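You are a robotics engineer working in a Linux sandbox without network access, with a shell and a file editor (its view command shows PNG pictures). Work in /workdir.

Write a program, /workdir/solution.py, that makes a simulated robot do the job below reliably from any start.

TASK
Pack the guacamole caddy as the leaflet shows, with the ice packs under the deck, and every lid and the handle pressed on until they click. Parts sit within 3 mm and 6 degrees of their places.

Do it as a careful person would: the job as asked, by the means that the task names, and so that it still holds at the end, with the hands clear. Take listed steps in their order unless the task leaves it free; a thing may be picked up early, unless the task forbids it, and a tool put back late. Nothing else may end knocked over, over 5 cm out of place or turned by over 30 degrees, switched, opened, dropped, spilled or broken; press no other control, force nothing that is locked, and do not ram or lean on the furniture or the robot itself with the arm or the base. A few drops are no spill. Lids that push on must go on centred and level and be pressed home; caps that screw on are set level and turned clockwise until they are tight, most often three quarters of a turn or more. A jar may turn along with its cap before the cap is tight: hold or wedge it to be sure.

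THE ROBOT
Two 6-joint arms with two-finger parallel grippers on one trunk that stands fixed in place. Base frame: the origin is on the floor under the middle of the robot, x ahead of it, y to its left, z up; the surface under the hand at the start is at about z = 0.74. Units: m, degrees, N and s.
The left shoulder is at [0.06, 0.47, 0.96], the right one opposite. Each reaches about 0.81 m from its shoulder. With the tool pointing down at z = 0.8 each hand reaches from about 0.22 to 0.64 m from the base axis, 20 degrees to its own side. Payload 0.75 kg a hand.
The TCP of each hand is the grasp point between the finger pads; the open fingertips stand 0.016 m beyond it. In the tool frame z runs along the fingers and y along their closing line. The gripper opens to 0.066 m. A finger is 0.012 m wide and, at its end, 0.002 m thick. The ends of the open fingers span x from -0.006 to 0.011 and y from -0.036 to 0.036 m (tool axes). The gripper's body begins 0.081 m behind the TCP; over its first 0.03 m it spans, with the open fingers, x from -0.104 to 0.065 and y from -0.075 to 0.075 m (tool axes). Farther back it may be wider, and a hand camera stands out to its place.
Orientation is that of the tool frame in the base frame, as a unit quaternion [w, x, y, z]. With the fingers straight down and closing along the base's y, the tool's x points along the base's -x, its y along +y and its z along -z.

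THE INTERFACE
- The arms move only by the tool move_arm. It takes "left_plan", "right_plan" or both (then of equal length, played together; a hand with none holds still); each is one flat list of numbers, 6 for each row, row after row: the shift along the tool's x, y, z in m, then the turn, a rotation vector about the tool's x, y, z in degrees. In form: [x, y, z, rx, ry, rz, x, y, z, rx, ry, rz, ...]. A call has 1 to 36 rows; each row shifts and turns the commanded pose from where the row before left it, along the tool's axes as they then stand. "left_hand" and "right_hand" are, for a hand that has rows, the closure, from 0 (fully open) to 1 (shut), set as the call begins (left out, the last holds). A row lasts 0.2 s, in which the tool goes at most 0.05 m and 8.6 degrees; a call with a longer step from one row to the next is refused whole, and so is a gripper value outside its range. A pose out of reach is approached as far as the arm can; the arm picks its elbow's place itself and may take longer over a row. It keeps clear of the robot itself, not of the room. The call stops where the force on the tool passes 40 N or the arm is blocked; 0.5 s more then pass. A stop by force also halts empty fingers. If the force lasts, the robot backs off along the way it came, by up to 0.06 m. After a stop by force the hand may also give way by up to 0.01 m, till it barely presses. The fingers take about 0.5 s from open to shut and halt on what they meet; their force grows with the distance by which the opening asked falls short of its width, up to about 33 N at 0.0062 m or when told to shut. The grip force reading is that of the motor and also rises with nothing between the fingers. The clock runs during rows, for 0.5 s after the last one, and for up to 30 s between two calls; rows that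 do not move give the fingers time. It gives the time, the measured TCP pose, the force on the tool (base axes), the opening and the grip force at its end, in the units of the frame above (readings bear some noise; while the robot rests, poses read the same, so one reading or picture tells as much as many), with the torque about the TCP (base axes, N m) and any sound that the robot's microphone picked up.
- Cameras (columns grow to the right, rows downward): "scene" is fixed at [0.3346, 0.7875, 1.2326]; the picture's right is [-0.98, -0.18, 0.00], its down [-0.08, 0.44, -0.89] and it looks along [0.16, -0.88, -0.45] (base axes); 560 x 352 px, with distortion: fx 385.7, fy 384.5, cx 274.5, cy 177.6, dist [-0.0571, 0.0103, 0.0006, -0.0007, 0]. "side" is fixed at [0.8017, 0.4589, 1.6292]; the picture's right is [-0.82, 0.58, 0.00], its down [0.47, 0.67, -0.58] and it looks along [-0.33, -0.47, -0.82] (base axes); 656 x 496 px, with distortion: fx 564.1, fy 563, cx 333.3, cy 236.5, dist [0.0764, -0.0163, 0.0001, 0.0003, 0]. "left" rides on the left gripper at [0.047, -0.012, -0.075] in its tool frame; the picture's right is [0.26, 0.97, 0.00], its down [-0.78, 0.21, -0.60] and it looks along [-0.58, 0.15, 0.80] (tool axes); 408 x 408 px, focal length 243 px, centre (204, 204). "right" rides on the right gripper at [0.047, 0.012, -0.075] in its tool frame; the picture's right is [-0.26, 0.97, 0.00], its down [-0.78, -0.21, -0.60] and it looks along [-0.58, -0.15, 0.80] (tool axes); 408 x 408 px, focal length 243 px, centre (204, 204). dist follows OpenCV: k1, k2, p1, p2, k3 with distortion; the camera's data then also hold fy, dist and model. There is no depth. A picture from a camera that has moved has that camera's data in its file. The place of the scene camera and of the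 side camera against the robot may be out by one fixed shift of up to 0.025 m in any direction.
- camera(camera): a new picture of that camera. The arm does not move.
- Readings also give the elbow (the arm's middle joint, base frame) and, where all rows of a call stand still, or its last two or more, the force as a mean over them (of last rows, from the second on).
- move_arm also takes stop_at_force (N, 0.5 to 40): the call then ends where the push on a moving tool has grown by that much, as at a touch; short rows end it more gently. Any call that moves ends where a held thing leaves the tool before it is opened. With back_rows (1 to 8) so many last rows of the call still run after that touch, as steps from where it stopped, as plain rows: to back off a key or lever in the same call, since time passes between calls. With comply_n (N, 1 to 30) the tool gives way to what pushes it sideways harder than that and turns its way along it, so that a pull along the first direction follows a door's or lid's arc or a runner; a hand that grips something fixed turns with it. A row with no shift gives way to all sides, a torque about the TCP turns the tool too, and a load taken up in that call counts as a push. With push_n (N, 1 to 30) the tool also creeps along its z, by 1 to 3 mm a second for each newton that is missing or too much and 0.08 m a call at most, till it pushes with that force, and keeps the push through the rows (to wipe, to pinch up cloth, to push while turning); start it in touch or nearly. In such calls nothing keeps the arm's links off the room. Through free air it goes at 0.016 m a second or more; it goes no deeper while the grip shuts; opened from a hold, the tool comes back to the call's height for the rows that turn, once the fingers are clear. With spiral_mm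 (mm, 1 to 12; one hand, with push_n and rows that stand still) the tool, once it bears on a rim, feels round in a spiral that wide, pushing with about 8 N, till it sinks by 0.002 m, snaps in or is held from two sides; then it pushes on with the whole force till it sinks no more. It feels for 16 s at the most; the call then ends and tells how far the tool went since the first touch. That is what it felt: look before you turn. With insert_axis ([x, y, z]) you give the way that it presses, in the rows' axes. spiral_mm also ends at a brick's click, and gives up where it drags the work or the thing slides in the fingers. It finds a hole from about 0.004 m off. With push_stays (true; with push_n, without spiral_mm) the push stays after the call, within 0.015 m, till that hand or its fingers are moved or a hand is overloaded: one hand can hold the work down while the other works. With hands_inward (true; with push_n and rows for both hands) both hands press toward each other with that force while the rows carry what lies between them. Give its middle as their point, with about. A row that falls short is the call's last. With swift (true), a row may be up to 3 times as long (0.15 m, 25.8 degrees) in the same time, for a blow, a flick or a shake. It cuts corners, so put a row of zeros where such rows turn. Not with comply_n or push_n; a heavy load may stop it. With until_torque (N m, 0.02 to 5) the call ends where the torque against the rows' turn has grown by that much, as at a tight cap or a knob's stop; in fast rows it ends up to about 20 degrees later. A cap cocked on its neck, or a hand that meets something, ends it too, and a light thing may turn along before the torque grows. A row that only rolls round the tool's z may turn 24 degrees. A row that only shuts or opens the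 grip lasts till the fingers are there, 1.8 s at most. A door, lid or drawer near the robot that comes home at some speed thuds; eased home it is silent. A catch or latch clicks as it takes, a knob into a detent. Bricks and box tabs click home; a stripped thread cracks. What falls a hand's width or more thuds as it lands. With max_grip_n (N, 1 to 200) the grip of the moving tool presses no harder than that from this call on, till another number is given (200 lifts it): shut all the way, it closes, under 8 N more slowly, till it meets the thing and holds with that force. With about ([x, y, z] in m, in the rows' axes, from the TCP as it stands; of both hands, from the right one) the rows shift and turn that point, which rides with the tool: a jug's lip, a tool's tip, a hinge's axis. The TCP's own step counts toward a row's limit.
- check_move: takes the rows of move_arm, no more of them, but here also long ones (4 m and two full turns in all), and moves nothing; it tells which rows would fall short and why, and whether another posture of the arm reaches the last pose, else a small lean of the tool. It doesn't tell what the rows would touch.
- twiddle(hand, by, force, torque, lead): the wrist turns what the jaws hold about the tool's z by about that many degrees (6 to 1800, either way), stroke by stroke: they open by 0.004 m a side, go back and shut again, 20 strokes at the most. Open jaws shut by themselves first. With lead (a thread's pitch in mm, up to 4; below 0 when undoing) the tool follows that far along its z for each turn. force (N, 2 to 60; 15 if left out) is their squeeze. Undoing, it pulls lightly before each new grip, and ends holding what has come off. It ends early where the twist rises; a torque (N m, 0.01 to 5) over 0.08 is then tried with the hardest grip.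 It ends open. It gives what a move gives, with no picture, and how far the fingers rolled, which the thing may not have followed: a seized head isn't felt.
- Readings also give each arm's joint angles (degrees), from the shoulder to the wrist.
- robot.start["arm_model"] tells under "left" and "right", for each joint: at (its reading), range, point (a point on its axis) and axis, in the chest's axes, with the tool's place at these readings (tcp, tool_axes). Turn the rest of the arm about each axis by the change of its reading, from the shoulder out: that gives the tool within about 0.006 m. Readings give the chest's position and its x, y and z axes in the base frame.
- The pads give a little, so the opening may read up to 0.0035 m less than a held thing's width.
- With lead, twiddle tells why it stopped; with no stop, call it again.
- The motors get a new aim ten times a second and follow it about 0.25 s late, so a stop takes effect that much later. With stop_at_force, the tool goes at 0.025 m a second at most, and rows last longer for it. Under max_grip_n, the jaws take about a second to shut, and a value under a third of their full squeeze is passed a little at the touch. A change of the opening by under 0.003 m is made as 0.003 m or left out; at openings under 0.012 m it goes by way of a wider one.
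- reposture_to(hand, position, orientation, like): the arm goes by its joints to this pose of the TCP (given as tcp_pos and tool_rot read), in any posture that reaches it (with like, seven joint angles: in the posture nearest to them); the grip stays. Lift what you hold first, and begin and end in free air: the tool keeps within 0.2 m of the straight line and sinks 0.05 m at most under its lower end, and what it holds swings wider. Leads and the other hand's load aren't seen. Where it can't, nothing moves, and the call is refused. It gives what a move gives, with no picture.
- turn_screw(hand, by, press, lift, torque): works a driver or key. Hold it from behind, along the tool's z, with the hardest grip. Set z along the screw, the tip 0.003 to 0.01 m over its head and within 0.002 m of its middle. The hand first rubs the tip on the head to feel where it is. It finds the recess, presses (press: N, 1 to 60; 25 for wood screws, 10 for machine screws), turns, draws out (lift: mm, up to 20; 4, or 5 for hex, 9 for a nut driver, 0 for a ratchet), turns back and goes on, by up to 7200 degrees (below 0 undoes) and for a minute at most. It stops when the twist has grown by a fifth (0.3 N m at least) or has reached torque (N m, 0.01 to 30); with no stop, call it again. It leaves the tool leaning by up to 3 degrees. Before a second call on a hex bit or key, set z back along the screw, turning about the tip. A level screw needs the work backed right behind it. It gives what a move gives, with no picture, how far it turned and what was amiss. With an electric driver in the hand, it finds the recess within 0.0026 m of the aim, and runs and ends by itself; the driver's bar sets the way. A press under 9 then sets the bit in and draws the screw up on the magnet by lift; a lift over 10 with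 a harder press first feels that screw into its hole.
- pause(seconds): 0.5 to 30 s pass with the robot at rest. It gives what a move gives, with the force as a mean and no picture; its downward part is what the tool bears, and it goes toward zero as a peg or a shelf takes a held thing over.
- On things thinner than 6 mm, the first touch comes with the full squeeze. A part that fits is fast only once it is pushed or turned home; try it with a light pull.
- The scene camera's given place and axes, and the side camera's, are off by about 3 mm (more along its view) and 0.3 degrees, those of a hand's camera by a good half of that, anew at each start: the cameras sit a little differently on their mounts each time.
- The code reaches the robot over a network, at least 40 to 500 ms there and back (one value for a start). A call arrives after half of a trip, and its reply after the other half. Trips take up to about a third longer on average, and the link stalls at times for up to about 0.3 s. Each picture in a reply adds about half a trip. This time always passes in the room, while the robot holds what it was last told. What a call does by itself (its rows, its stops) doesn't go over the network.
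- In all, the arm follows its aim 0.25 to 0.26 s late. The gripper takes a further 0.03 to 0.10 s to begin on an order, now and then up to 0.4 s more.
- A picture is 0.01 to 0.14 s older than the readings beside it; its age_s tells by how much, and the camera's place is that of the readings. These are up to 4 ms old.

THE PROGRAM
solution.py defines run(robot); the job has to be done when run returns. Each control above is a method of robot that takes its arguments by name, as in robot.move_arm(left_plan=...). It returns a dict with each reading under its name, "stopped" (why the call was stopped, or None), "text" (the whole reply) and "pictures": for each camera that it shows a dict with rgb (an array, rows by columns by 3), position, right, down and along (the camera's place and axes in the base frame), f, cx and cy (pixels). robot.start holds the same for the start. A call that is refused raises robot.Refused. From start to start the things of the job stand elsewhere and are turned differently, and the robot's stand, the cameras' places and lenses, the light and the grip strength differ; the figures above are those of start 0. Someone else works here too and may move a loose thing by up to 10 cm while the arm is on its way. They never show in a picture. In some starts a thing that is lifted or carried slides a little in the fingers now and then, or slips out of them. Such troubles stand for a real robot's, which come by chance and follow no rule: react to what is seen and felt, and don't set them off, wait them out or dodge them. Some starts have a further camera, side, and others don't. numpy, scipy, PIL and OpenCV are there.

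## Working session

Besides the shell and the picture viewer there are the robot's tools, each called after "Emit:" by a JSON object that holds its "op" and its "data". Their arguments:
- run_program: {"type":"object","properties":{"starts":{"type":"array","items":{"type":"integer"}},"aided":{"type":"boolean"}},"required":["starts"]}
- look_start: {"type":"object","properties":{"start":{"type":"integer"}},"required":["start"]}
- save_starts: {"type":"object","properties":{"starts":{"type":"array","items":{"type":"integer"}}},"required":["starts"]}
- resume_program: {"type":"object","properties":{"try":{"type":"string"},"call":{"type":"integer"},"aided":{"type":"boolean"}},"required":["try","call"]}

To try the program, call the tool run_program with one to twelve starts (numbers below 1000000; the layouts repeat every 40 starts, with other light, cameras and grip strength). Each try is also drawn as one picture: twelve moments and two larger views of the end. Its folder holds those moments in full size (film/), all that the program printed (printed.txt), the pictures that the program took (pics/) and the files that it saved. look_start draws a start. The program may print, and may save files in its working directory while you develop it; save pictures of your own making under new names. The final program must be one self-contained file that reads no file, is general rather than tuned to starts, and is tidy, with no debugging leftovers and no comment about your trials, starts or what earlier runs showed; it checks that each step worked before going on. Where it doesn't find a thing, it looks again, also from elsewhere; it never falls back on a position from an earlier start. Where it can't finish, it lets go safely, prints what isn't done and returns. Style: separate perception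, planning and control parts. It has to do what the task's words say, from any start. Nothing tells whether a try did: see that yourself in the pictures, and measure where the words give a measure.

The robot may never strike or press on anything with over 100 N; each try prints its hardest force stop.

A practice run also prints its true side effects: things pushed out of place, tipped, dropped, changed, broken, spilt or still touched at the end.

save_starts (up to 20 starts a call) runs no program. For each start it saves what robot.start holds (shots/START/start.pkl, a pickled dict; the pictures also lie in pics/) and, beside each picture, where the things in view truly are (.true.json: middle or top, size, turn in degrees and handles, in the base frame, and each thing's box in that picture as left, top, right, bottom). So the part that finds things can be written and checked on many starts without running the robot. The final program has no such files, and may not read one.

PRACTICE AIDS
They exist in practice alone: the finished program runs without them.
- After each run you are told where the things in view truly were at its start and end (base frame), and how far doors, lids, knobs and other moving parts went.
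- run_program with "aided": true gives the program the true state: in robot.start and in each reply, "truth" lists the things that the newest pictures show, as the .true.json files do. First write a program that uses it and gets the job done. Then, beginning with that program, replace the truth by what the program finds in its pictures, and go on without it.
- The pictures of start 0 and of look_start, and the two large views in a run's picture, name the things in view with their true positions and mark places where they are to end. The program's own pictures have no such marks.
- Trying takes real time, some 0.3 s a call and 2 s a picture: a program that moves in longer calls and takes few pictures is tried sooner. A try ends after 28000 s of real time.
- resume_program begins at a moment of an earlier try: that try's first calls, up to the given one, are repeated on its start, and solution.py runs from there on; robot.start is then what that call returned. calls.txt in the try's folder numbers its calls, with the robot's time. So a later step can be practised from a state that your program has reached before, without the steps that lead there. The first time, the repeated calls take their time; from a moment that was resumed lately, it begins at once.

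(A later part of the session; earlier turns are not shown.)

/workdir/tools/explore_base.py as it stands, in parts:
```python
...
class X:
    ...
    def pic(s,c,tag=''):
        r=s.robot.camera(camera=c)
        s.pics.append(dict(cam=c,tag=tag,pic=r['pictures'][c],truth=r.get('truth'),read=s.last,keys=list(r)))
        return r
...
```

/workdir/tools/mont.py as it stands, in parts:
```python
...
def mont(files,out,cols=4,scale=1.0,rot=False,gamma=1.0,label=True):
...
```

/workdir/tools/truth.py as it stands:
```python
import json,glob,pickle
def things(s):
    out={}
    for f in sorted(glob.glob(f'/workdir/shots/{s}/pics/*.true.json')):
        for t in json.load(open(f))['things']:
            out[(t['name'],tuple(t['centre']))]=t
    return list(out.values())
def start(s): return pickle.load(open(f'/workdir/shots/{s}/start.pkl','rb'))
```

View /workdir/view/a.png

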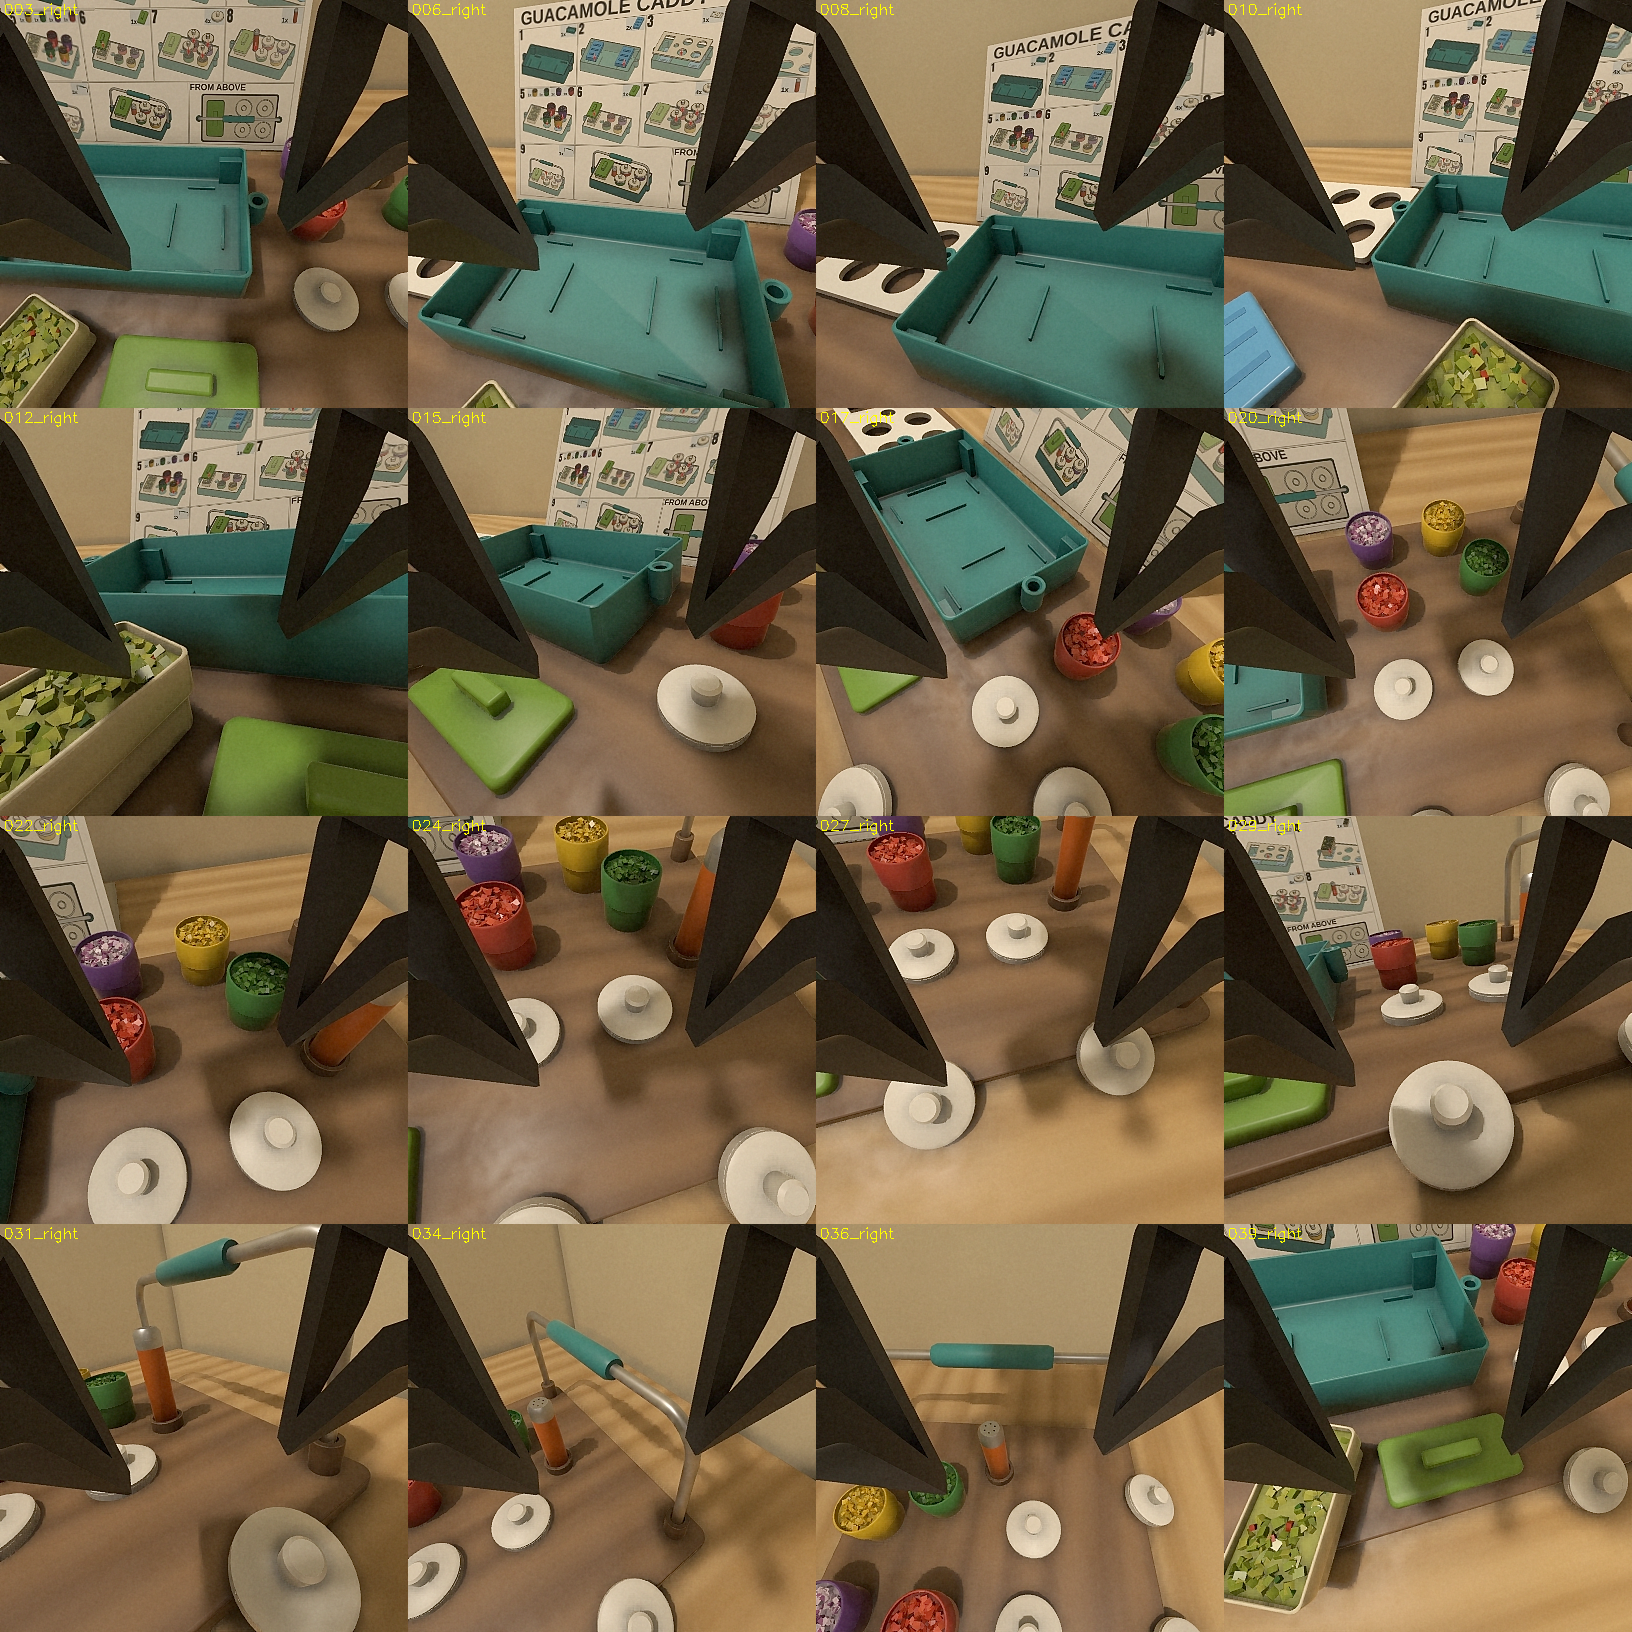

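View /workdir/view/b.png

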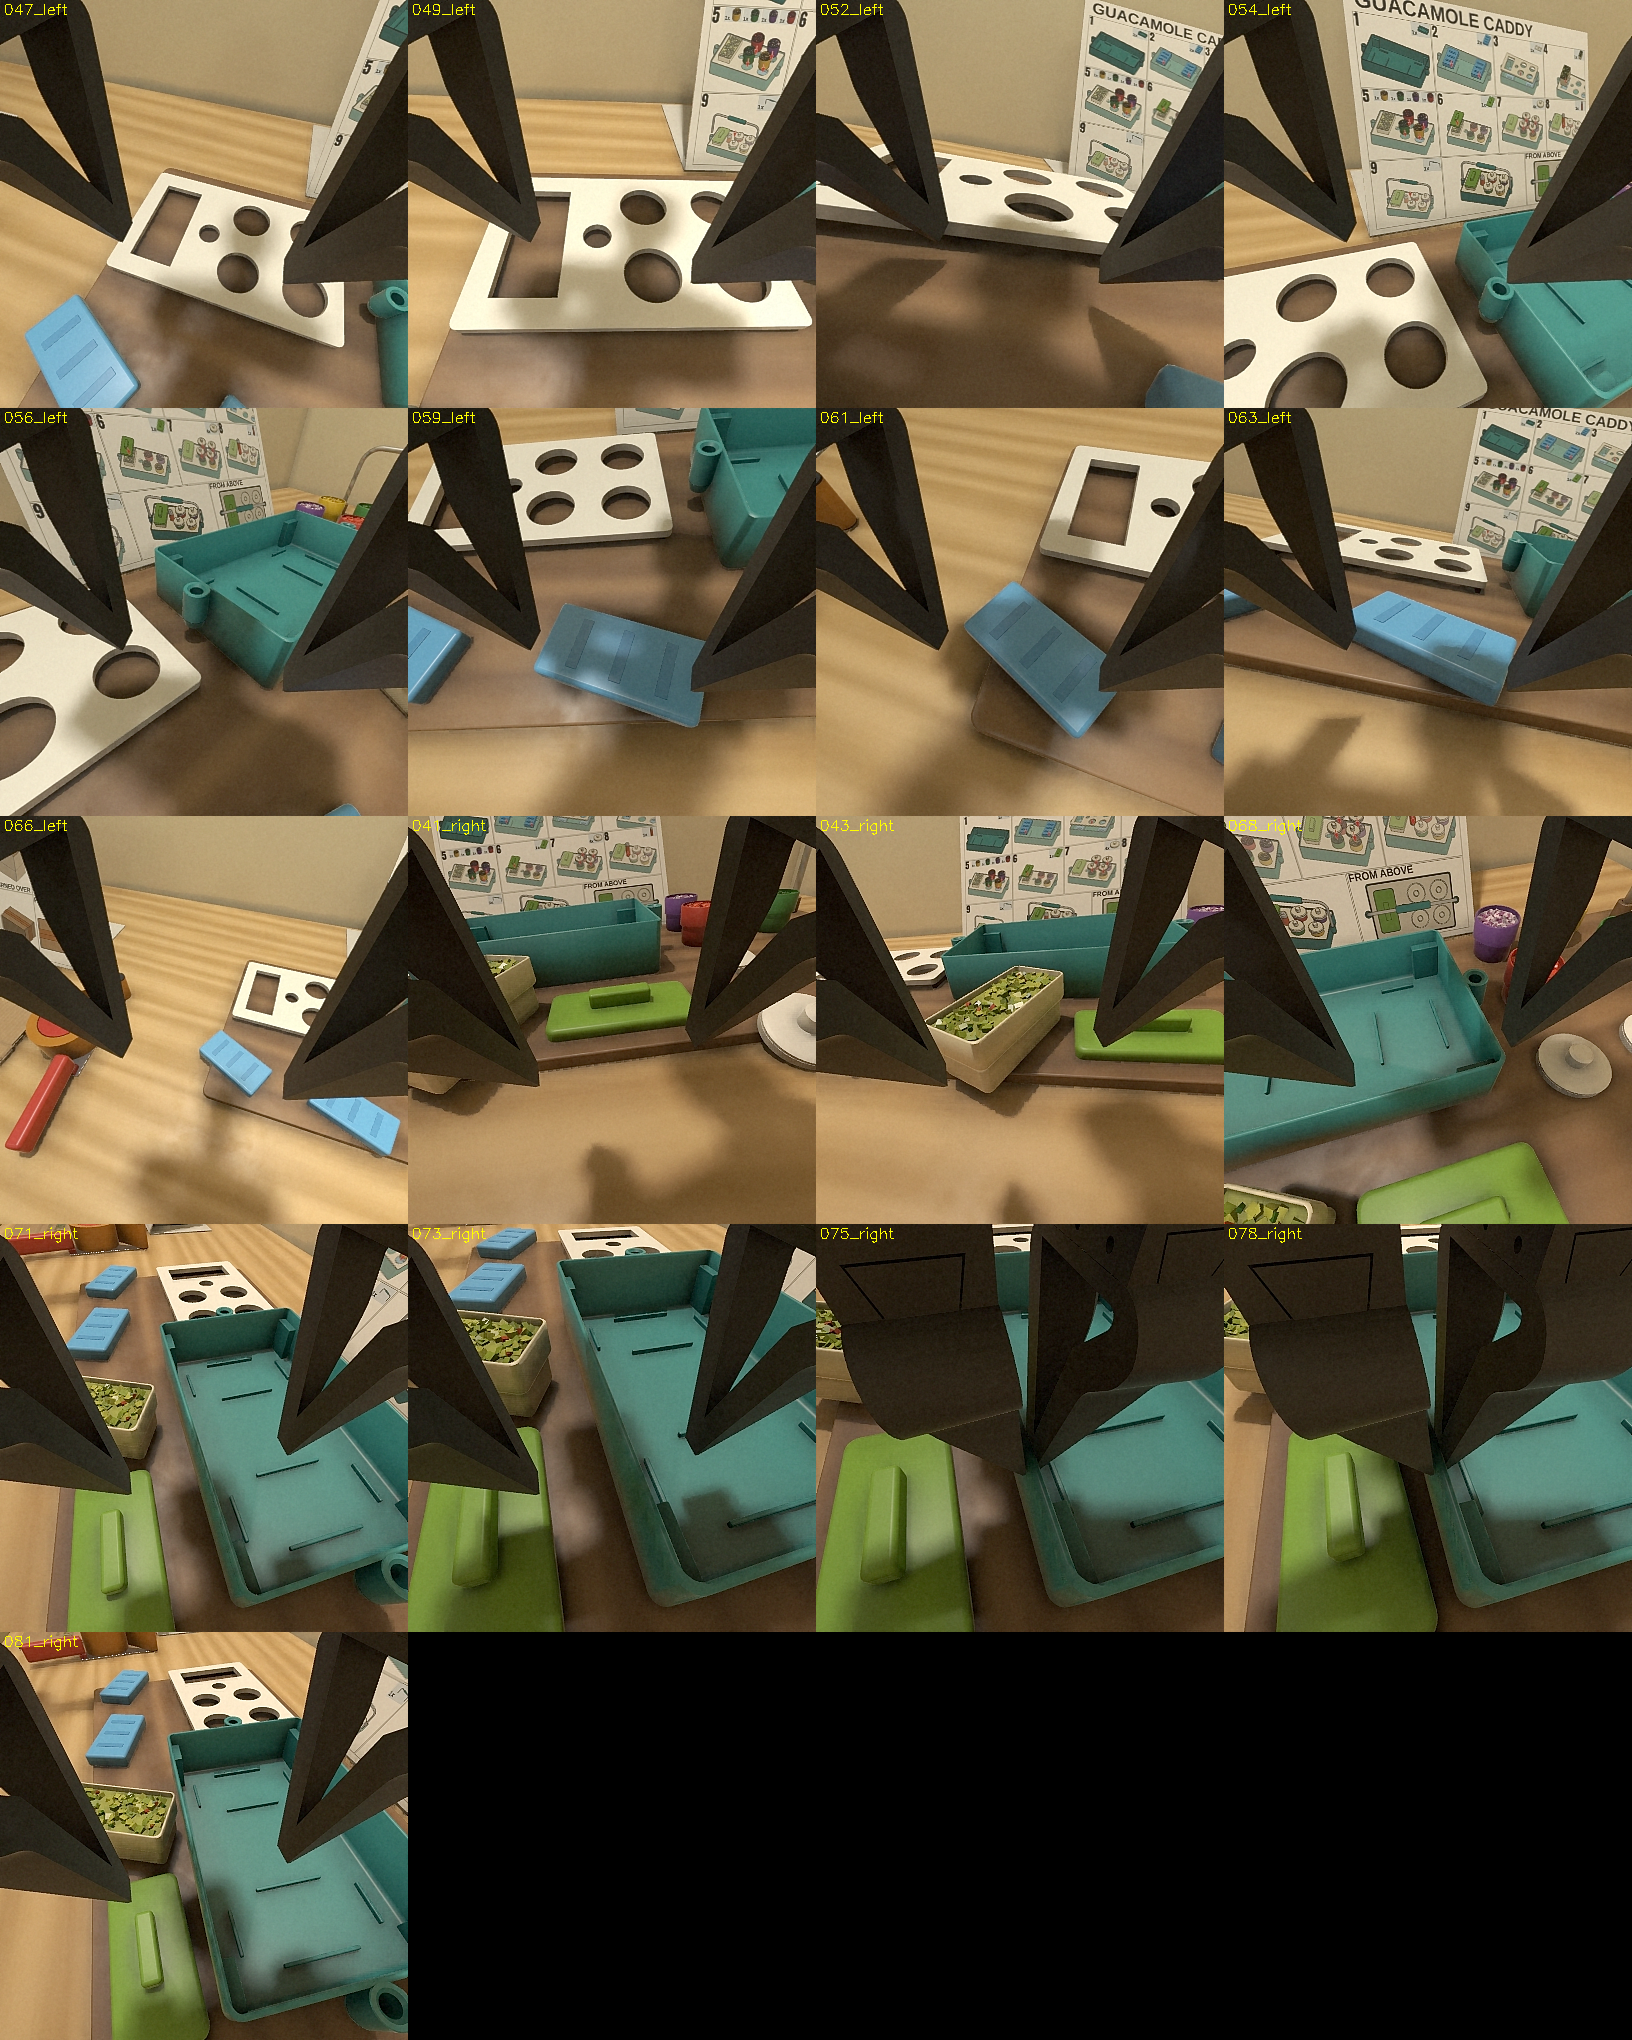

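```bash
cd /workdir
python3 tools/mont.py -r -c 6 -s 0.66 $(for s in 1 3 5 7 8 10 13 17 22 25 28 33 ; do echo shots/$s/pics/000_right.png shots/$s/pics/000_left.png; done); cd tools; python3 -c "
from truth import *
import numpy as np
from scipy.spatial.transform import Rotation as Rot
for s in range(0,40,4):
    d=start(s)
    for h in ('left','right'):
        p=d['pictures'][h]; q=d[h+'_tool_rot']; R=Rot.from_quat([q[1],q[2],q[3],q[0]]).as_matrix()
        print(s,h,p['f'],p['cx'],p['cy'],p['rgb'].shape,'dist' in p,(R.T@(p['position']-d[h+'_tcp_pos'])).round(4),(R.T@p['along']).round(3),(R.T@p['right']).round(3))
"
```

```text
0 left 242.8 204.0 204.0 (408, 408, 3) False [ 0.0463 -0.0124 -0.0765] [-0.576  0.154  0.803] [ 0.257  0.966 -0.001]
0 right 242.8 204.0 204.0 (408, 408, 3) False [ 0.0471  0.0117 -0.0758] [-0.577 -0.151  0.803] [-0.256  0.967 -0.002]
4 left 242.8 204.0 204.0 (408, 408, 3) False [ 0.0477 -0.0131 -0.0759] [-0.577  0.152  0.802] [0.255 0.967 0.   ]
4 right 242.8 204.0 204.0 (408, 408, 3) False [ 0.0473  0.0132 -0.0757] [-0.578 -0.154  0.801] [-0.257  0.967  0.001]
8 left 242.8 204.0 204.0 (408, 408, 3) False [ 0.0467 -0.012  -0.076 ] [-0.577  0.156  0.801] [ 0.257  0.966 -0.002]
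8 right 242.8 204.0 204.0 (408, 408, 3) False [ 0.0467  0.0119 -0.0755] [-0.577 -0.153  0.803] [-0.256  0.967 -0.   ]
12 left 242.8 204.0 204.0 (408, 408, 3) False [ 0.0478 -0.012  -0.076 ] [-0.578  0.153  0.802] [0.257 0.966 0.002]
12 right 242.8 204.0 204.0 (408, 408, 3) False [ 0.0466  0.013  -0.0753] [-0.579 -0.153  0.801] [-0.255  0.967  0.   ]
16 left 242.8 204.0 204.0 (408, 408, 3) False [ 0.0467 -0.0131 -0.0762] [-0.576  0.154  0.803] [ 0.257  0.967 -0.001]
16 right 242.8 204.0 204.0 (408, 408, 3) False [ 0.0478  0.0123 -0.0757] [-0.576 -0.151  0.804] [-0.256  0.967 -0.001]
20 left 242.8 204.0 204.0 (408, 408, 3) False [ 0.0478 -0.013  -0.0761] [-0.577  0.153  0.803] [ 0.256  0.967 -0.   ]
20 right 242.8 204.0 204.0 (408, 408, 3) False [ 0.0471  0.0132 -0.0756] [-0.576 -0.153  0.803] [-0.256  0.967  0.001]
24 left 242.8 204.0 204.0 (408, 408, 3) False [ 0.0468 -0.0129 -0.0762] [-0.576  0.152  0.803] [0.256 0.967 0.   ]
24 right 242.8 204.0 204.0 (408, 408, 3) False [ 0.0475  0.0122 -0.0754] [-0.576 -0.153  0.803] [-0.257  0.967 -0.   ]
28 left 242.8 204.0 204.0 (408, 408, 3) False [ 0.0473 -0.0124 -0.076 ] [-0.577  0.151  0.802] [0.255 0.967 0.001]
28 right 242.8 204.0 204.0 (408, 408, 3) False [ 0.0467  0.0122 -0.0755] [-0.579 -0.153  0.801] [-0.256  0.967 -0.   ]
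32 left 242.8 204.0 204.0 (408, 408, 3) False [ 0.0469 -0.0128 -0.0761] [-0.579  0.153  0.801] [0.257 0.966 0.001]
32 right 242.8 204.0 204.0 (408, 408, 3) False [ 0.0477  0.0123 -0.0753] [-0.577 -0.151  0.802] [-0.256  0.967 -0.003]
36 left 242.8 204.0 204.0 (408, 408, 3) False [ 0.0464 -0.0125 -0.0762] [-0.574  0.154  0.804] [ 0.256  0.967 -0.003]
36 right 242.8 204.0 204.0 (408, 408, 3) False [ 0.0467  0.0114 -0.0757] [-0.574 -0.151  0.805] [-0.256  0.967 -0.001]
```

View /workdir/view/a.png

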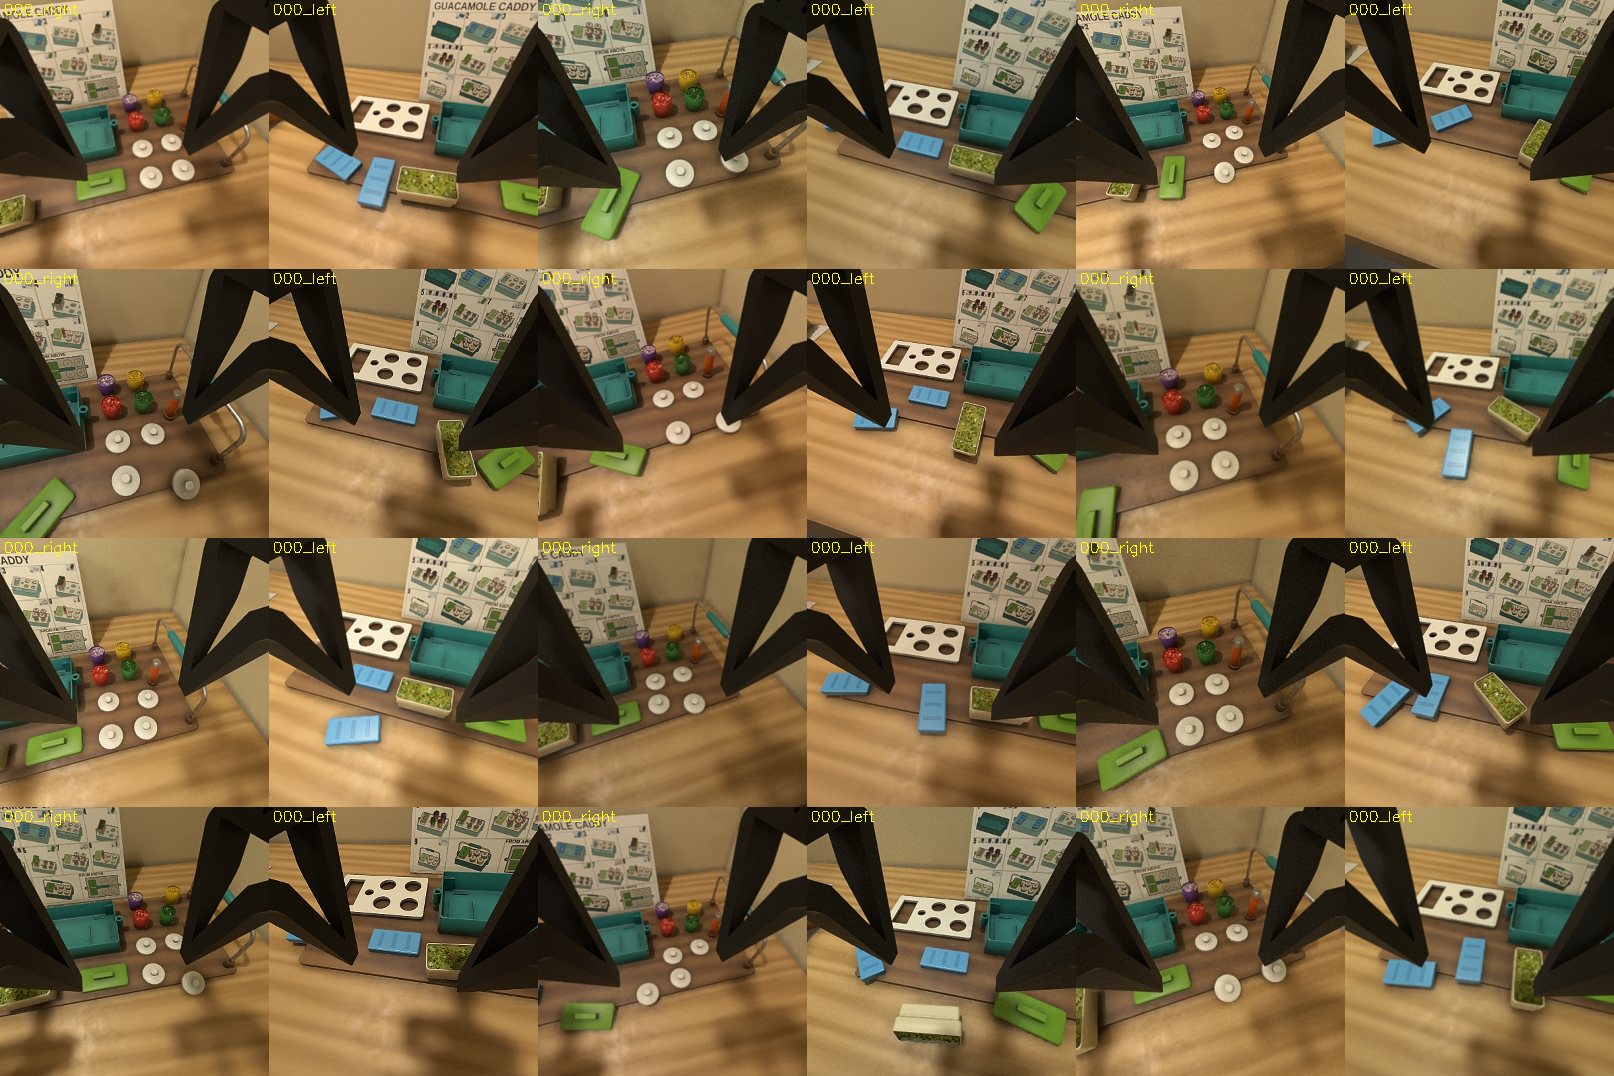

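```bash
cd /workdir; mkdir -p src; cat > src/a_geometry.py <<'E'
import cv2
import numpy as np
from scipy.ndimage import map_coordinates
from scipy.spatial.transform import Rotation

MM = 0.001
X, Y, Z = np.eye(3)

# ======================================================================
# Geometry
# ======================================================================


def turn(axis, degrees):
    return Rotation.from_rotvec(np.asarray(axis, float) * np.radians(degrees)).as_matrix()


def rotvec(rot):
    return Rotation.from_matrix(rot).as_rotvec()


def frame(pos=(0, 0, 0), rot=None):
    pose = np.eye(4)
    pose[:3, 3] = pos
    if rot is not None:
        pose[:3, :3] = rot
    return pose


def flat(x, y, z, yaw=0.0):
    return frame((x, y, z), turn(Z, yaw))


def inverse(pose):
    return frame(-pose[:3, :3].T @ pose[:3, 3], pose[:3, :3].T)


def carry(pose, points):
    return np.asarray(points, float) @ pose[:3, :3].T + pose[:3, 3]


def nudged(pose, step):
    """The pose shifted by step[:3] and turned about its own origin by step[3:], in outer axes."""
    return frame(pose[:3, 3] + step[:3], Rotation.from_rotvec(step[3:]).as_matrix() @ pose[:3, :3])


def gap(pose, origin):
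    """The step that nudges origin to pose."""
    return np.r_[pose[:3, 3] - origin[:3, 3], rotvec(pose[:3, :3] @ origin[:3, :3].T)]


def yaw_of(pose):
    return np.degrees(np.arctan2(pose[1, 0] - pose[0, 1], pose[0, 0] + pose[1, 1]))


def tilt_of(pose):
    return np.degrees(np.arccos(np.clip(pose[2, 2], -1, 1)))


def wrap(degrees, period=360.0):
    return (degrees + period / 2) % period - period / 2


def unit(vector):
    return vector / np.maximum(np.linalg.norm(vector, axis=-1, keepdims=True), 1e-12)


class Loft:
    """A body of rounded rectangles stacked along z; a ring is (z, half x, half y, corner radius) in mm.

    A hollow loft is cut out of the solid ones. Rings named in creases show as a line from both sides,
    those named in unseen are never used as edges."""

    def __init__(self, rings, colour, at=(0, 0, 0), rot=None, hollow=False, creases=(), unseen=(), plain=False):
        self.rings = np.array([r if len(r) == 4 else (r[0], r[1], r[1], r[1]) for r in rings], float) * MM
        self.pose = frame(np.array(at) * MM, rot)
        self.colour, self.hollow, self.plain = colour, hollow, plain
        z, a, b, r = (self.rings[:, i, None] for i in range(4))
        steps = 12 if r.max() > 12 * MM else 5
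        angle = np.concatenate([np.linspace(0, 90, steps + 1) + 90 * k for k in range(4)])
        sign_x = np.repeat([1, -1, -1, 1], steps + 1)
        sign_y = np.repeat([1, 1, -1, -1], steps + 1)
        cos, sin = np.cos(np.radians(angle)), np.sin(np.radians(angle))
        grid = np.stack([sign_x * (a - r) + r * cos, sign_y * (b - r) + r * sin, z + 0 * cos], -1)
        middle = np.radians((angle + np.r_[angle[1:], 360]) / 2)
        along = np.stack([-np.sin(middle), np.cos(middle), 0 * middle], -1)
        ahead = np.roll(grid, -1, 1)
        normals = unit(np.cross(along, np.diff(grid + ahead, axis=0))) * (-1 if hollow else 1)
        cap = np.broadcast_to(Z, along.shape)[None]
        normals = np.concatenate([-cap, normals, cap])
        crease = np.isin(np.arange(len(grid)), np.array(creases, int) % len(grid))
        shown = ~np.isin(np.arange(len(grid)), np.array(unseen, int) % len(grid))
        count = len(angle)
        sides = normals[1:-1]
        rows = [(grid[shown], ahead[shown], normals[:-1][shown], normals[1:][shown], np.repeat(crease[shown], count)),
                (grid[:-1], grid[1:], np.roll(sides, 1, 1), sides, np.zeros((len(grid) - 1) * count, bool))]
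        start, end, left, right = (np.concatenate([row[i].reshape(-1, 3) for row in rows]) for i in range(4))
        keep = np.linalg.norm(end - start, axis=1) > 1e-6
        spin = self.pose[:3, :3].T
        self.lines = (carry(self.pose, start[keep]), carry(self.pose, end[keep]), left[keep] @ spin,
                      right[keep] @ spin, np.concatenate([row[4] for row in rows])[keep])
        self.points = carry(self.pose, grid.reshape(-1, 3))

    def distance(self, points):
        """Roughly how far points lie outside; below zero within."""
        local = (points - self.pose[:3, 3]) @ self.pose[:3, :3]
        z = local[..., 2]
        levels = self.rings[:, 0] + np.arange(len(self.rings)) * 1e-9
        a, b, r = (np.interp(z, levels, self.rings[:, i]) for i in (1, 2, 3))
        qx, qy = np.abs(local[..., 0]) - a + r, np.abs(local[..., 1]) - b + r
        side = np.hypot(np.maximum(qx, 0), np.maximum(qy, 0)) + np.minimum(np.maximum(qx, qy), 0) - r
        end = np.maximum(levels[0] - z, z - levels[-1])
        if self.hollow:
            return np.maximum(side, end - 1 * MM)
        return np.hypot(np.maximum(side, 0), np.maximum(end, 0)) + np.minimum(np.maximum(side, end), 0)


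class Shape:
    """A part's form: lofts in the part's frame, whose origin is the middle of its foot."""

    def __init__(self, *lofts):
        self.lofts = lofts
        self.points = np.concatenate([loft.points for loft in lofts])
        self.low, self.high = self.points.min(0), self.points.max(0)
        drawn = [loft for loft in lofts if not loft.plain]
        self.lines = [np.concatenate([loft.lines[i] for loft in drawn]) for i in range(5)]
        self.colours = np.concatenate([[loft.colour] * len(loft.lines[0]) for loft in drawn])

    def distance(self, points):
        total = np.full(points.shape[:-1], np.inf)
        for loft in self.lofts:
            d = loft.distance(points)
            total = np.maximum(total, -d) if loft.hollow else np.minimum(total, d)
        return total

    def blocks(self, eye, points):
        """Which of the points (in this part's frame) the part hides from the eye."""
        way = eye - points
        length = np.linalg.norm(way, axis=1)
        way = way / length[:, None]
        safe = np.where(np.abs(way) < 1e-9, 1e-9, way)
        t0, t1 = (self.low - points) / safe, (self.high - points) / safe
        enter = np.maximum(np.minimum(t0, t1).max(1), 1 * MM)
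        leave = np.minimum(np.maximum(t0, t1).min(1), length)
        hit = np.flatnonzero(leave > enter)
        hidden = np.zeros(len(points), bool)
        if len(hit):
            counts = np.ceil((leave - enter)[hit] / (1.5 * MM)).astype(int)
            ray = np.repeat(hit, counts)
            index = np.arange(counts.sum()) - np.repeat(np.cumsum(counts) - counts, counts)
            probes = points[ray] + way[ray] * (enter[ray] + (index + 0.5) * 1.5 * MM)[:, None]
            hidden[ray[self.distance(probes) < -0.25 * MM]] = True
        return hidden
E
cat > tools/dev.py <<'E'
import sys,pickle,glob,numpy as np,cv2
sys.path.insert(0,'/workdir/tools')
from mont import mont
def load_src(ns,names=None):
    for f in sorted(glob.glob('/workdir/src/*.py')):
        if names is None or any(f.split('/')[-1].startswith(n) for n in names):
            exec(compile(open(f).read(),f,'exec'),ns)
E
python3 - <<'E'
import sys; sys.path.insert(0,'/workdir/tools')
from dev import *
from truth import *
# finger silhouettes across starts
for h in ('left','right'):
    acc=[]
    for s in range(40):
        im=start(s)['pictures'][h]['rgb']
        acc.append((im.max(2)<60).astype(np.float32))
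    m=np.mean(acc,0)
    cv2.imwrite(f'/workdir/view/m_{h}.png',(m*255).astype(np.uint8))
mont(['/workdir/view/m_left.png','/workdir/view/m_right.png'],'/workdir/view/a.png',2,2)
E
```

```text
(no output)
```

View /workdir/view/a.png

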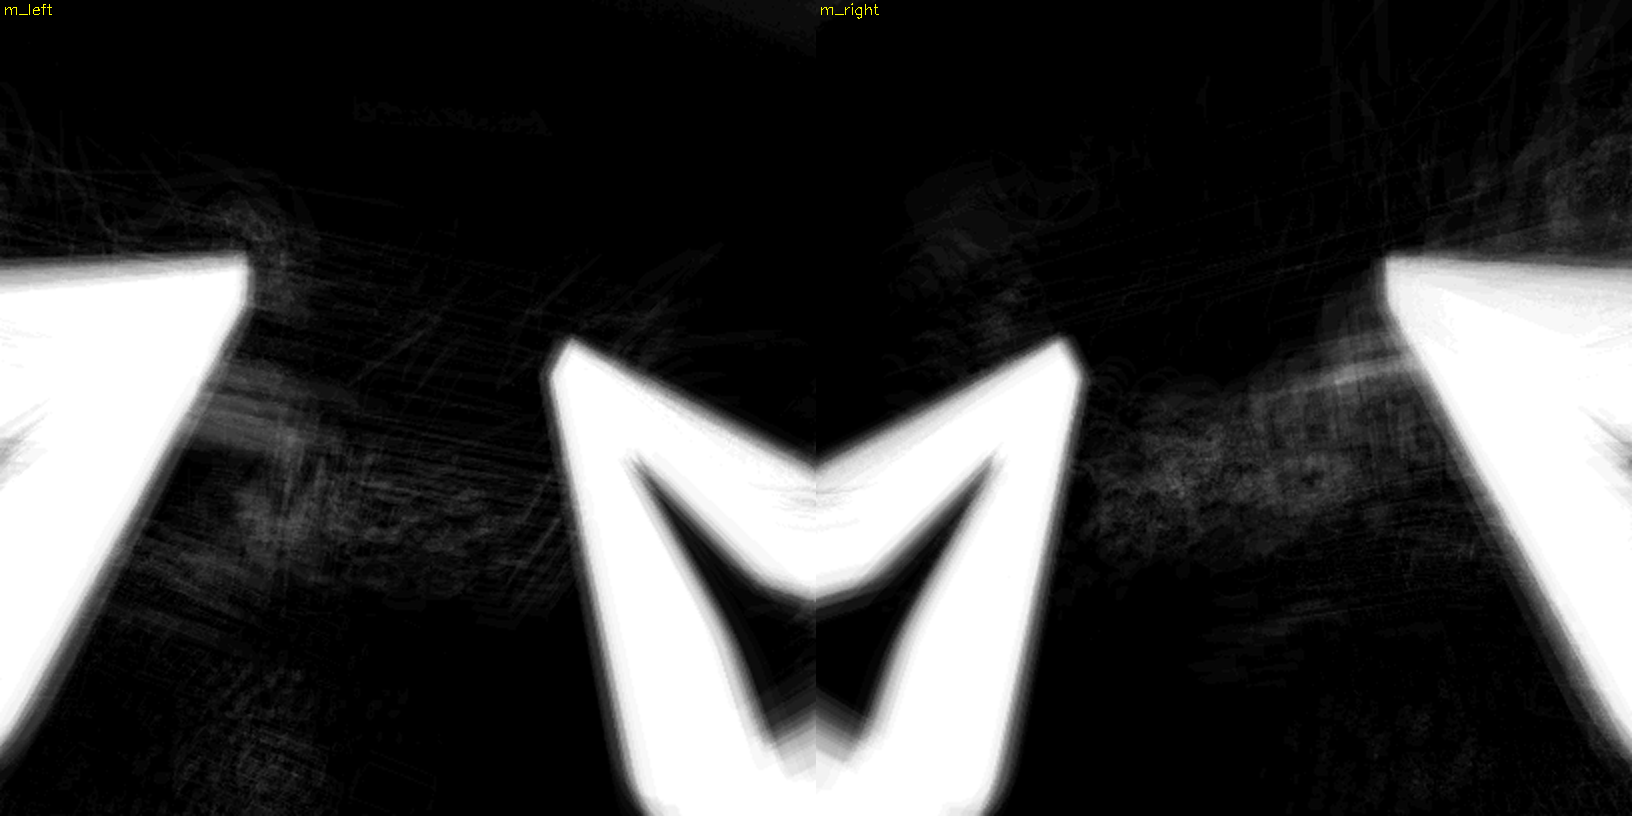

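```bash
cd /workdir; cat > tools/fit0.py <<'E'
# early fitter used for measuring geometry
from dev import *
load_src(globals(),['a_'])
class View:
    def __init__(s,pic,open_mask=None):
        s.rgb=pic['rgb']; s.f=pic['f']; s.c=np.array([pic['cx'],pic['cy']])-0.5
        u,_,vt=np.linalg.svd(np.stack([pic['right'],pic['down'],pic['along']],1))
        s.read=frame(pic['position'],u@vt); s.pose=s.read.copy()
        s.img=cv2.GaussianBlur(s.rgb.astype(np.float32),(0,0),0.7)
        s.mask=open_mask
    def project(s,P,pose=None):
        pose=s.pose if pose is None else pose
        q=(P-pose[:3,3])@pose[:3,:3]
        return q[...,:2]/np.maximum(q[...,2:],1e-3)*s.f+s.c,q[...,2]
    def ray(s,uv):
        uv=np.asarray(uv,float)
        return np.concatenate([(uv-s.c)/s.f,np.ones(uv.shape[:-1]+(1,))],-1)@s.pose[:3,:3].T
    def on_plane(s,uv,z):
        d=s.ray(uv); return s.pose[:3,3]+d*((z-s.pose[2,3])/d[...,2:])
def outline(view,shape,pose,others=(),spacing=4.):
    a,b,nl,nr,cr=shape.lines
    eye=carry(inverse(pose),view.pose[:3,3])
    to=eye-(a+b)/2
    fl,fr=(nl*to).sum(1)>0,(nr*to).sum(1)>0
    k=np.flatnonzero((fl!=fr)|(cr&fl&fr))
    a,b=a[k],b[k]; sil=(fl!=fr)[k]; out=nl[k]+nr[k]
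    da=np.linalg.norm(np.cross(unit(a-eye),unit(b-eye)),axis=1)*view.f*1.15
    cum=np.cumsum(da); t=np.arange(spacing/2,cum[-1],spacing); i=np.searchsorted(cum,t)
    P=b[i]+(a[i]-b[i])*((cum[i]-t)/da[i])[:,None]; T=unit(b[i]-a[i])
    W=carry(pose,P); uv,z=view.project(W)
    h,w=view.rgb.shape[:2]
    ok=(z>.02)&(uv>3).all(1)&(uv[:,0]<w-4)&(uv[:,1]<h-4)
    if view.mask is not None: ok[ok]=~view.mask[uv[ok,1].round().astype(int),uv[ok,0].round().astype(int)]
    ok[ok]=~shape.blocks(eye,P[ok])
    for sh,po in others:
        inv=inverse(po); ok[ok]=~sh.blocks(carry(inv,view.pose[:3,3]),carry(inv,W[ok]))
    P,T,W,uv,i=P[ok],T[ok],W[ok],uv[ok],i[ok]
    t2=unit(view.project(W+1e-4*T@pose[:3,:3].T)[0]-uv); n=np.stack([t2[:,1],-t2[:,0]],1)
    n*=np.sign(((view.project(W+1e-4*out[i]@pose[:3,:3].T)[0]-uv)*n).sum(1)+1e-12)[:,None]
    return dict(P=P,uv=uv,n=n,sil=sil[i],line=k[i])
def candidates(view,uv,n,reach):
    s=np.arange(-reach-2,reach+2.1,.5); t=np.stack([-n[:,1],n[:,0]],1)
    prof=0
    for o in(-1.2,0,1.2):
        q=(uv+o*t)[:,None]+n[:,None]*s[None,:,None]
        prof=prof+cv2.remap(view.img,q[...,0].astype(np.float32),q[...,1].astype(np.float32),cv2.INTER_CUBIC,borderMode=cv2.BORDER_REPLICATE)/3
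    g=(prof[:,4:]-prof[:,:-4])/2; m=(prof[:,4:]+prof[:,:-4])/2; s=s[2:-2]
    mu=unit(m); lum=(g*mu).sum(-1); chroma=np.linalg.norm(g-lum[...,None]*mu,axis=-1)
    e=np.hypot(lum,2.5*chroma)
    peak=(e[:,1:-1]>=e[:,:-2])&(e[:,1:-1]>e[:,2:])
    sub=.25*(e[:,:-2]-e[:,2:])/np.minimum(e[:,:-2]-2*e[:,1:-1]+e[:,2:],-1e-6)
    rel=(e/(np.linalg.norm(m,axis=-1)+30))[:,1:-1]
    sc=np.where(peak,rel**2/(rel**2+.04**2),0)
    k=np.argsort(-sc,1)[:,:4]; r=np.arange(len(uv))[:,None]
    return (s[1:-1]+np.clip(sub,-.5,.5))[r,k],sc[r,k]
def fit_cam(view,objs,reaches=(14,8,5,3),sig=(.01,.05),occl=()):
    for reach in reaches:
        S=[outline(view,sh,po,[o for o in list(objs)+list(occl) if o[1] is not po]) for sh,po in objs]
        W=np.concatenate([carry(po,s['P']) for s,(sh,po) in zip(S,objs)]); uv=np.concatenate([s['uv'] for s in S]); n=np.concatenate([s['n'] for s in S])
        if len(uv)<10: return None
        off,sc=candidates(view,uv,n,reach)
        for sg in np.geomspace(reach/2,max(reach/5,.6),5):
            d=((view.project(W)[0]-uv)*n).sum(1)
            J=np.stack([((view.project(W,nudged(view.pose,e*1e-5))[0]-uv)*n).sum(1)-d for e in np.eye(6)],1)/1e-5
            w=sc*np.exp(-(off-d[:,None])**2/2/sg**2); w=w/(w.sum(1,keepdims=True)+.15)
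            ws=w.sum(1); r=(w*(off-d[:,None])).sum(1)
            L=np.diag(np.repeat(1/np.array(sig)**2,3))
            H=(J.T*ws)@J/(4*sg**2)+L
            view.pose=nudged(view.pose,np.linalg.solve(H,J.T@r/(4*sg**2)-L@gap(view.pose,view.read)))
    return dict(n=len(uv),inl=ws.mean(),rms=np.sqrt((w*(off-d[:,None])**2).sum()/w.sum()),cov=np.linalg.inv(H))
def shift_search(view,objs,R=30):
    S=[outline(view,sh,po,[o for o in objs if o[1] is not po],6) for sh,po in objs]
    uv=np.concatenate([s['uv'] for s in S]); n=np.concatenate([s['n'] for s in S])
    if len(uv)<10: return
    img=np.log(cv2.GaussianBlur(view.img,(0,0),1.5)+15)
    gx,gy=cv2.Sobel(img,-1,1,0)/8,cv2.Sobel(img,-1,0,1)/8
    if view.mask is not None: gx[view.mask]=0; gy[view.mask]=0
    sh=np.stack(np.meshgrid(np.arange(-R,R+1,2),np.arange(-R,R+1,2)),-1).reshape(-1,2)
    best=None; base=view.pose
    W=np.concatenate([carry(po,s['P']) for s,(_,po) in zip(S,objs)])
    for roll in(-4,-2,0,2,4):
        rot=turn(base[:3,2],roll)
        Rm=np.stack([Rotation.from_rotvec(base[:3,:3]@np.array([b,-a,0])/view.f).as_matrix()@rot@base[:3,:3] for a,b in sh]) 
        q=np.einsum('pj,sjk->spk',W-base[:3,3],Rm); q=np.round(q[...,:2]/q[...,2:]*view.f+view.c).astype(int)
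        ok=((q>=0)&(q<408)).all(-1); q=np.clip(q,0,407)
        e=np.linalg.norm(gx[q[...,1],q[...,0]]*n[:,0,None]+gy[q[...,1],q[...,0]]*n[:,1,None],axis=-1)
        sc=(np.minimum(e,.12)*ok).sum(1); k=sc.argmax()
        if best is None or sc[k]>best[0]: best=(sc[k],Rm[k])
    view.pose=frame(base[:3,3],best[1])
def draw(view,objs,scale=2,crop=None,gamma=.8,spacing=3):
    im=view.rgb[...,::-1]
    im=(255*(im/255.)**gamma).astype(np.uint8)
    x0,y0,x1,y1=crop or (0,0,im.shape[1],im.shape[0])
    im=cv2.resize(im[y0:y1,x0:x1],None,fx=scale,fy=scale,interpolation=cv2.INTER_CUBIC)
    for sh,po in objs:
        s=outline(view,sh,po,[o for o in objs if o[1] is not po],spacing)
        for (u,v),si in zip(s['uv'],s['sil']):
            cv2.circle(im,(int(((u-x0+.5)*scale-.5)*16),int(((v-y0+.5)*scale-.5)*16)),14,(255,0,255) if si else (0,255,255),-1,cv2.LINE_AA,4)
    return np.ascontiguousarray(im[::-1,::-1])
def rectify(view,z,cx,cy,hx,hy,ppm=4):
    xs=cx+hx-(np.arange(int(2*hx*1000*ppm))+.5)/ppm/1000; ys=cy+hy-(np.arange(int(2*hy*1000*ppm))+.5)/ppm/1000
    P=np.stack(np.broadcast_arrays(xs[:,None],ys[None,:],z),-1); uv,_=view.project(P)
    im=cv2.remap(view.rgb[...,::-1].copy(),uv[...,0].astype(np.float32),uv[...,1].astype(np.float32),cv2.INTER_CUBIC)
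    return (255*(im/255.)**.8).astype(np.uint8)
def grid(im,hx,hy,ppm=4,step=10):
    for k in range(-300,301,step):
        r=int(round((hx*1000-k)*ppm)); c=int(round((hy*1000-k)*ppm))
        if 0<=r<im.shape[0]: im[r,::4]=(0,0,255); cv2.putText(im,str(k),(0,r),0,.35,(0,255,255),1)
        if 0<=c<im.shape[1]: im[::4,c]=(0,0,255); cv2.putText(im,str(k),(c-8,10),0,.33,(0,255,255),1)
    return im
MASK={h:cv2.dilate((cv2.imread(f'/workdir/view/m_{h}.png',0)>140).astype(np.uint8),np.ones((13,13),np.uint8))>0 for h in('left','right')}
def views(run):
    L=pickle.load(open(f'/workdir/runs/{run}/log.pkl','rb')); out=[]
    for p in L['pics']:
        v=View(p['pic'],MASK.get(p['cam'])); v.hand=p['cam']; v.rd=p['read']; v.truth=p['truth']; v.tag=p['tag']; out.append(v)
    return out
E
cd tools; cat > /tmp/t.py <<'E'
import sys; sys.path.insert(0,'/workdir/tools')
from fit0 import *
V=views('006_start0')
deck=Shape(Loft([(0,76,127,5),(8,76,127,5)],'white',creases=(0,1)))
base=Shape(Loft([(0,80,131,7),(57,80,131,7)],'teal',creases=(1,)),Loft([(3,77,128,4),(57,77,128,4)],'teal',hollow=True,creases=(1,)))
objs=[(deck,flat(.65,.195,.761)),(base,flat(.62,-.1,.752))]
ims=[]
for i in (19,20,22,24):
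    v=V[i]; shift_search(v,objs); print(i,v.hand,fit_cam(v,objs)['inl'],(gap(v.pose,v.read)*[1e3,1e3,1e3,57.3,57.3,57.3]).round(1))
    ims.append(draw(v,objs,1.5))
ims+= [grid(rectify(V[20],.769,.65,.195,.085,.135,4),.085,.135)]
mont(ims[:4],'/workdir/view/a.png',2); cv2.imwrite('/workdir/view/b.png',ims[4])
E
python3 /tmp/t.py
```

```text
19 left 0.8590695503437852 [ 0.1 -3.5 -0.8 -0.5 -0.5  3.7]
20 left 0.8583871719472504 [-6.  -0.4  4.9 -2.3  0.9  2.8]
22 left 0.6329808938889538 [ 2.3 -2.2  1.8 -0.4  1.   3.1]
24 left 0.8612056655980086 [-0.7 -3.5  3.3  0.7 -0.   3.7]
```

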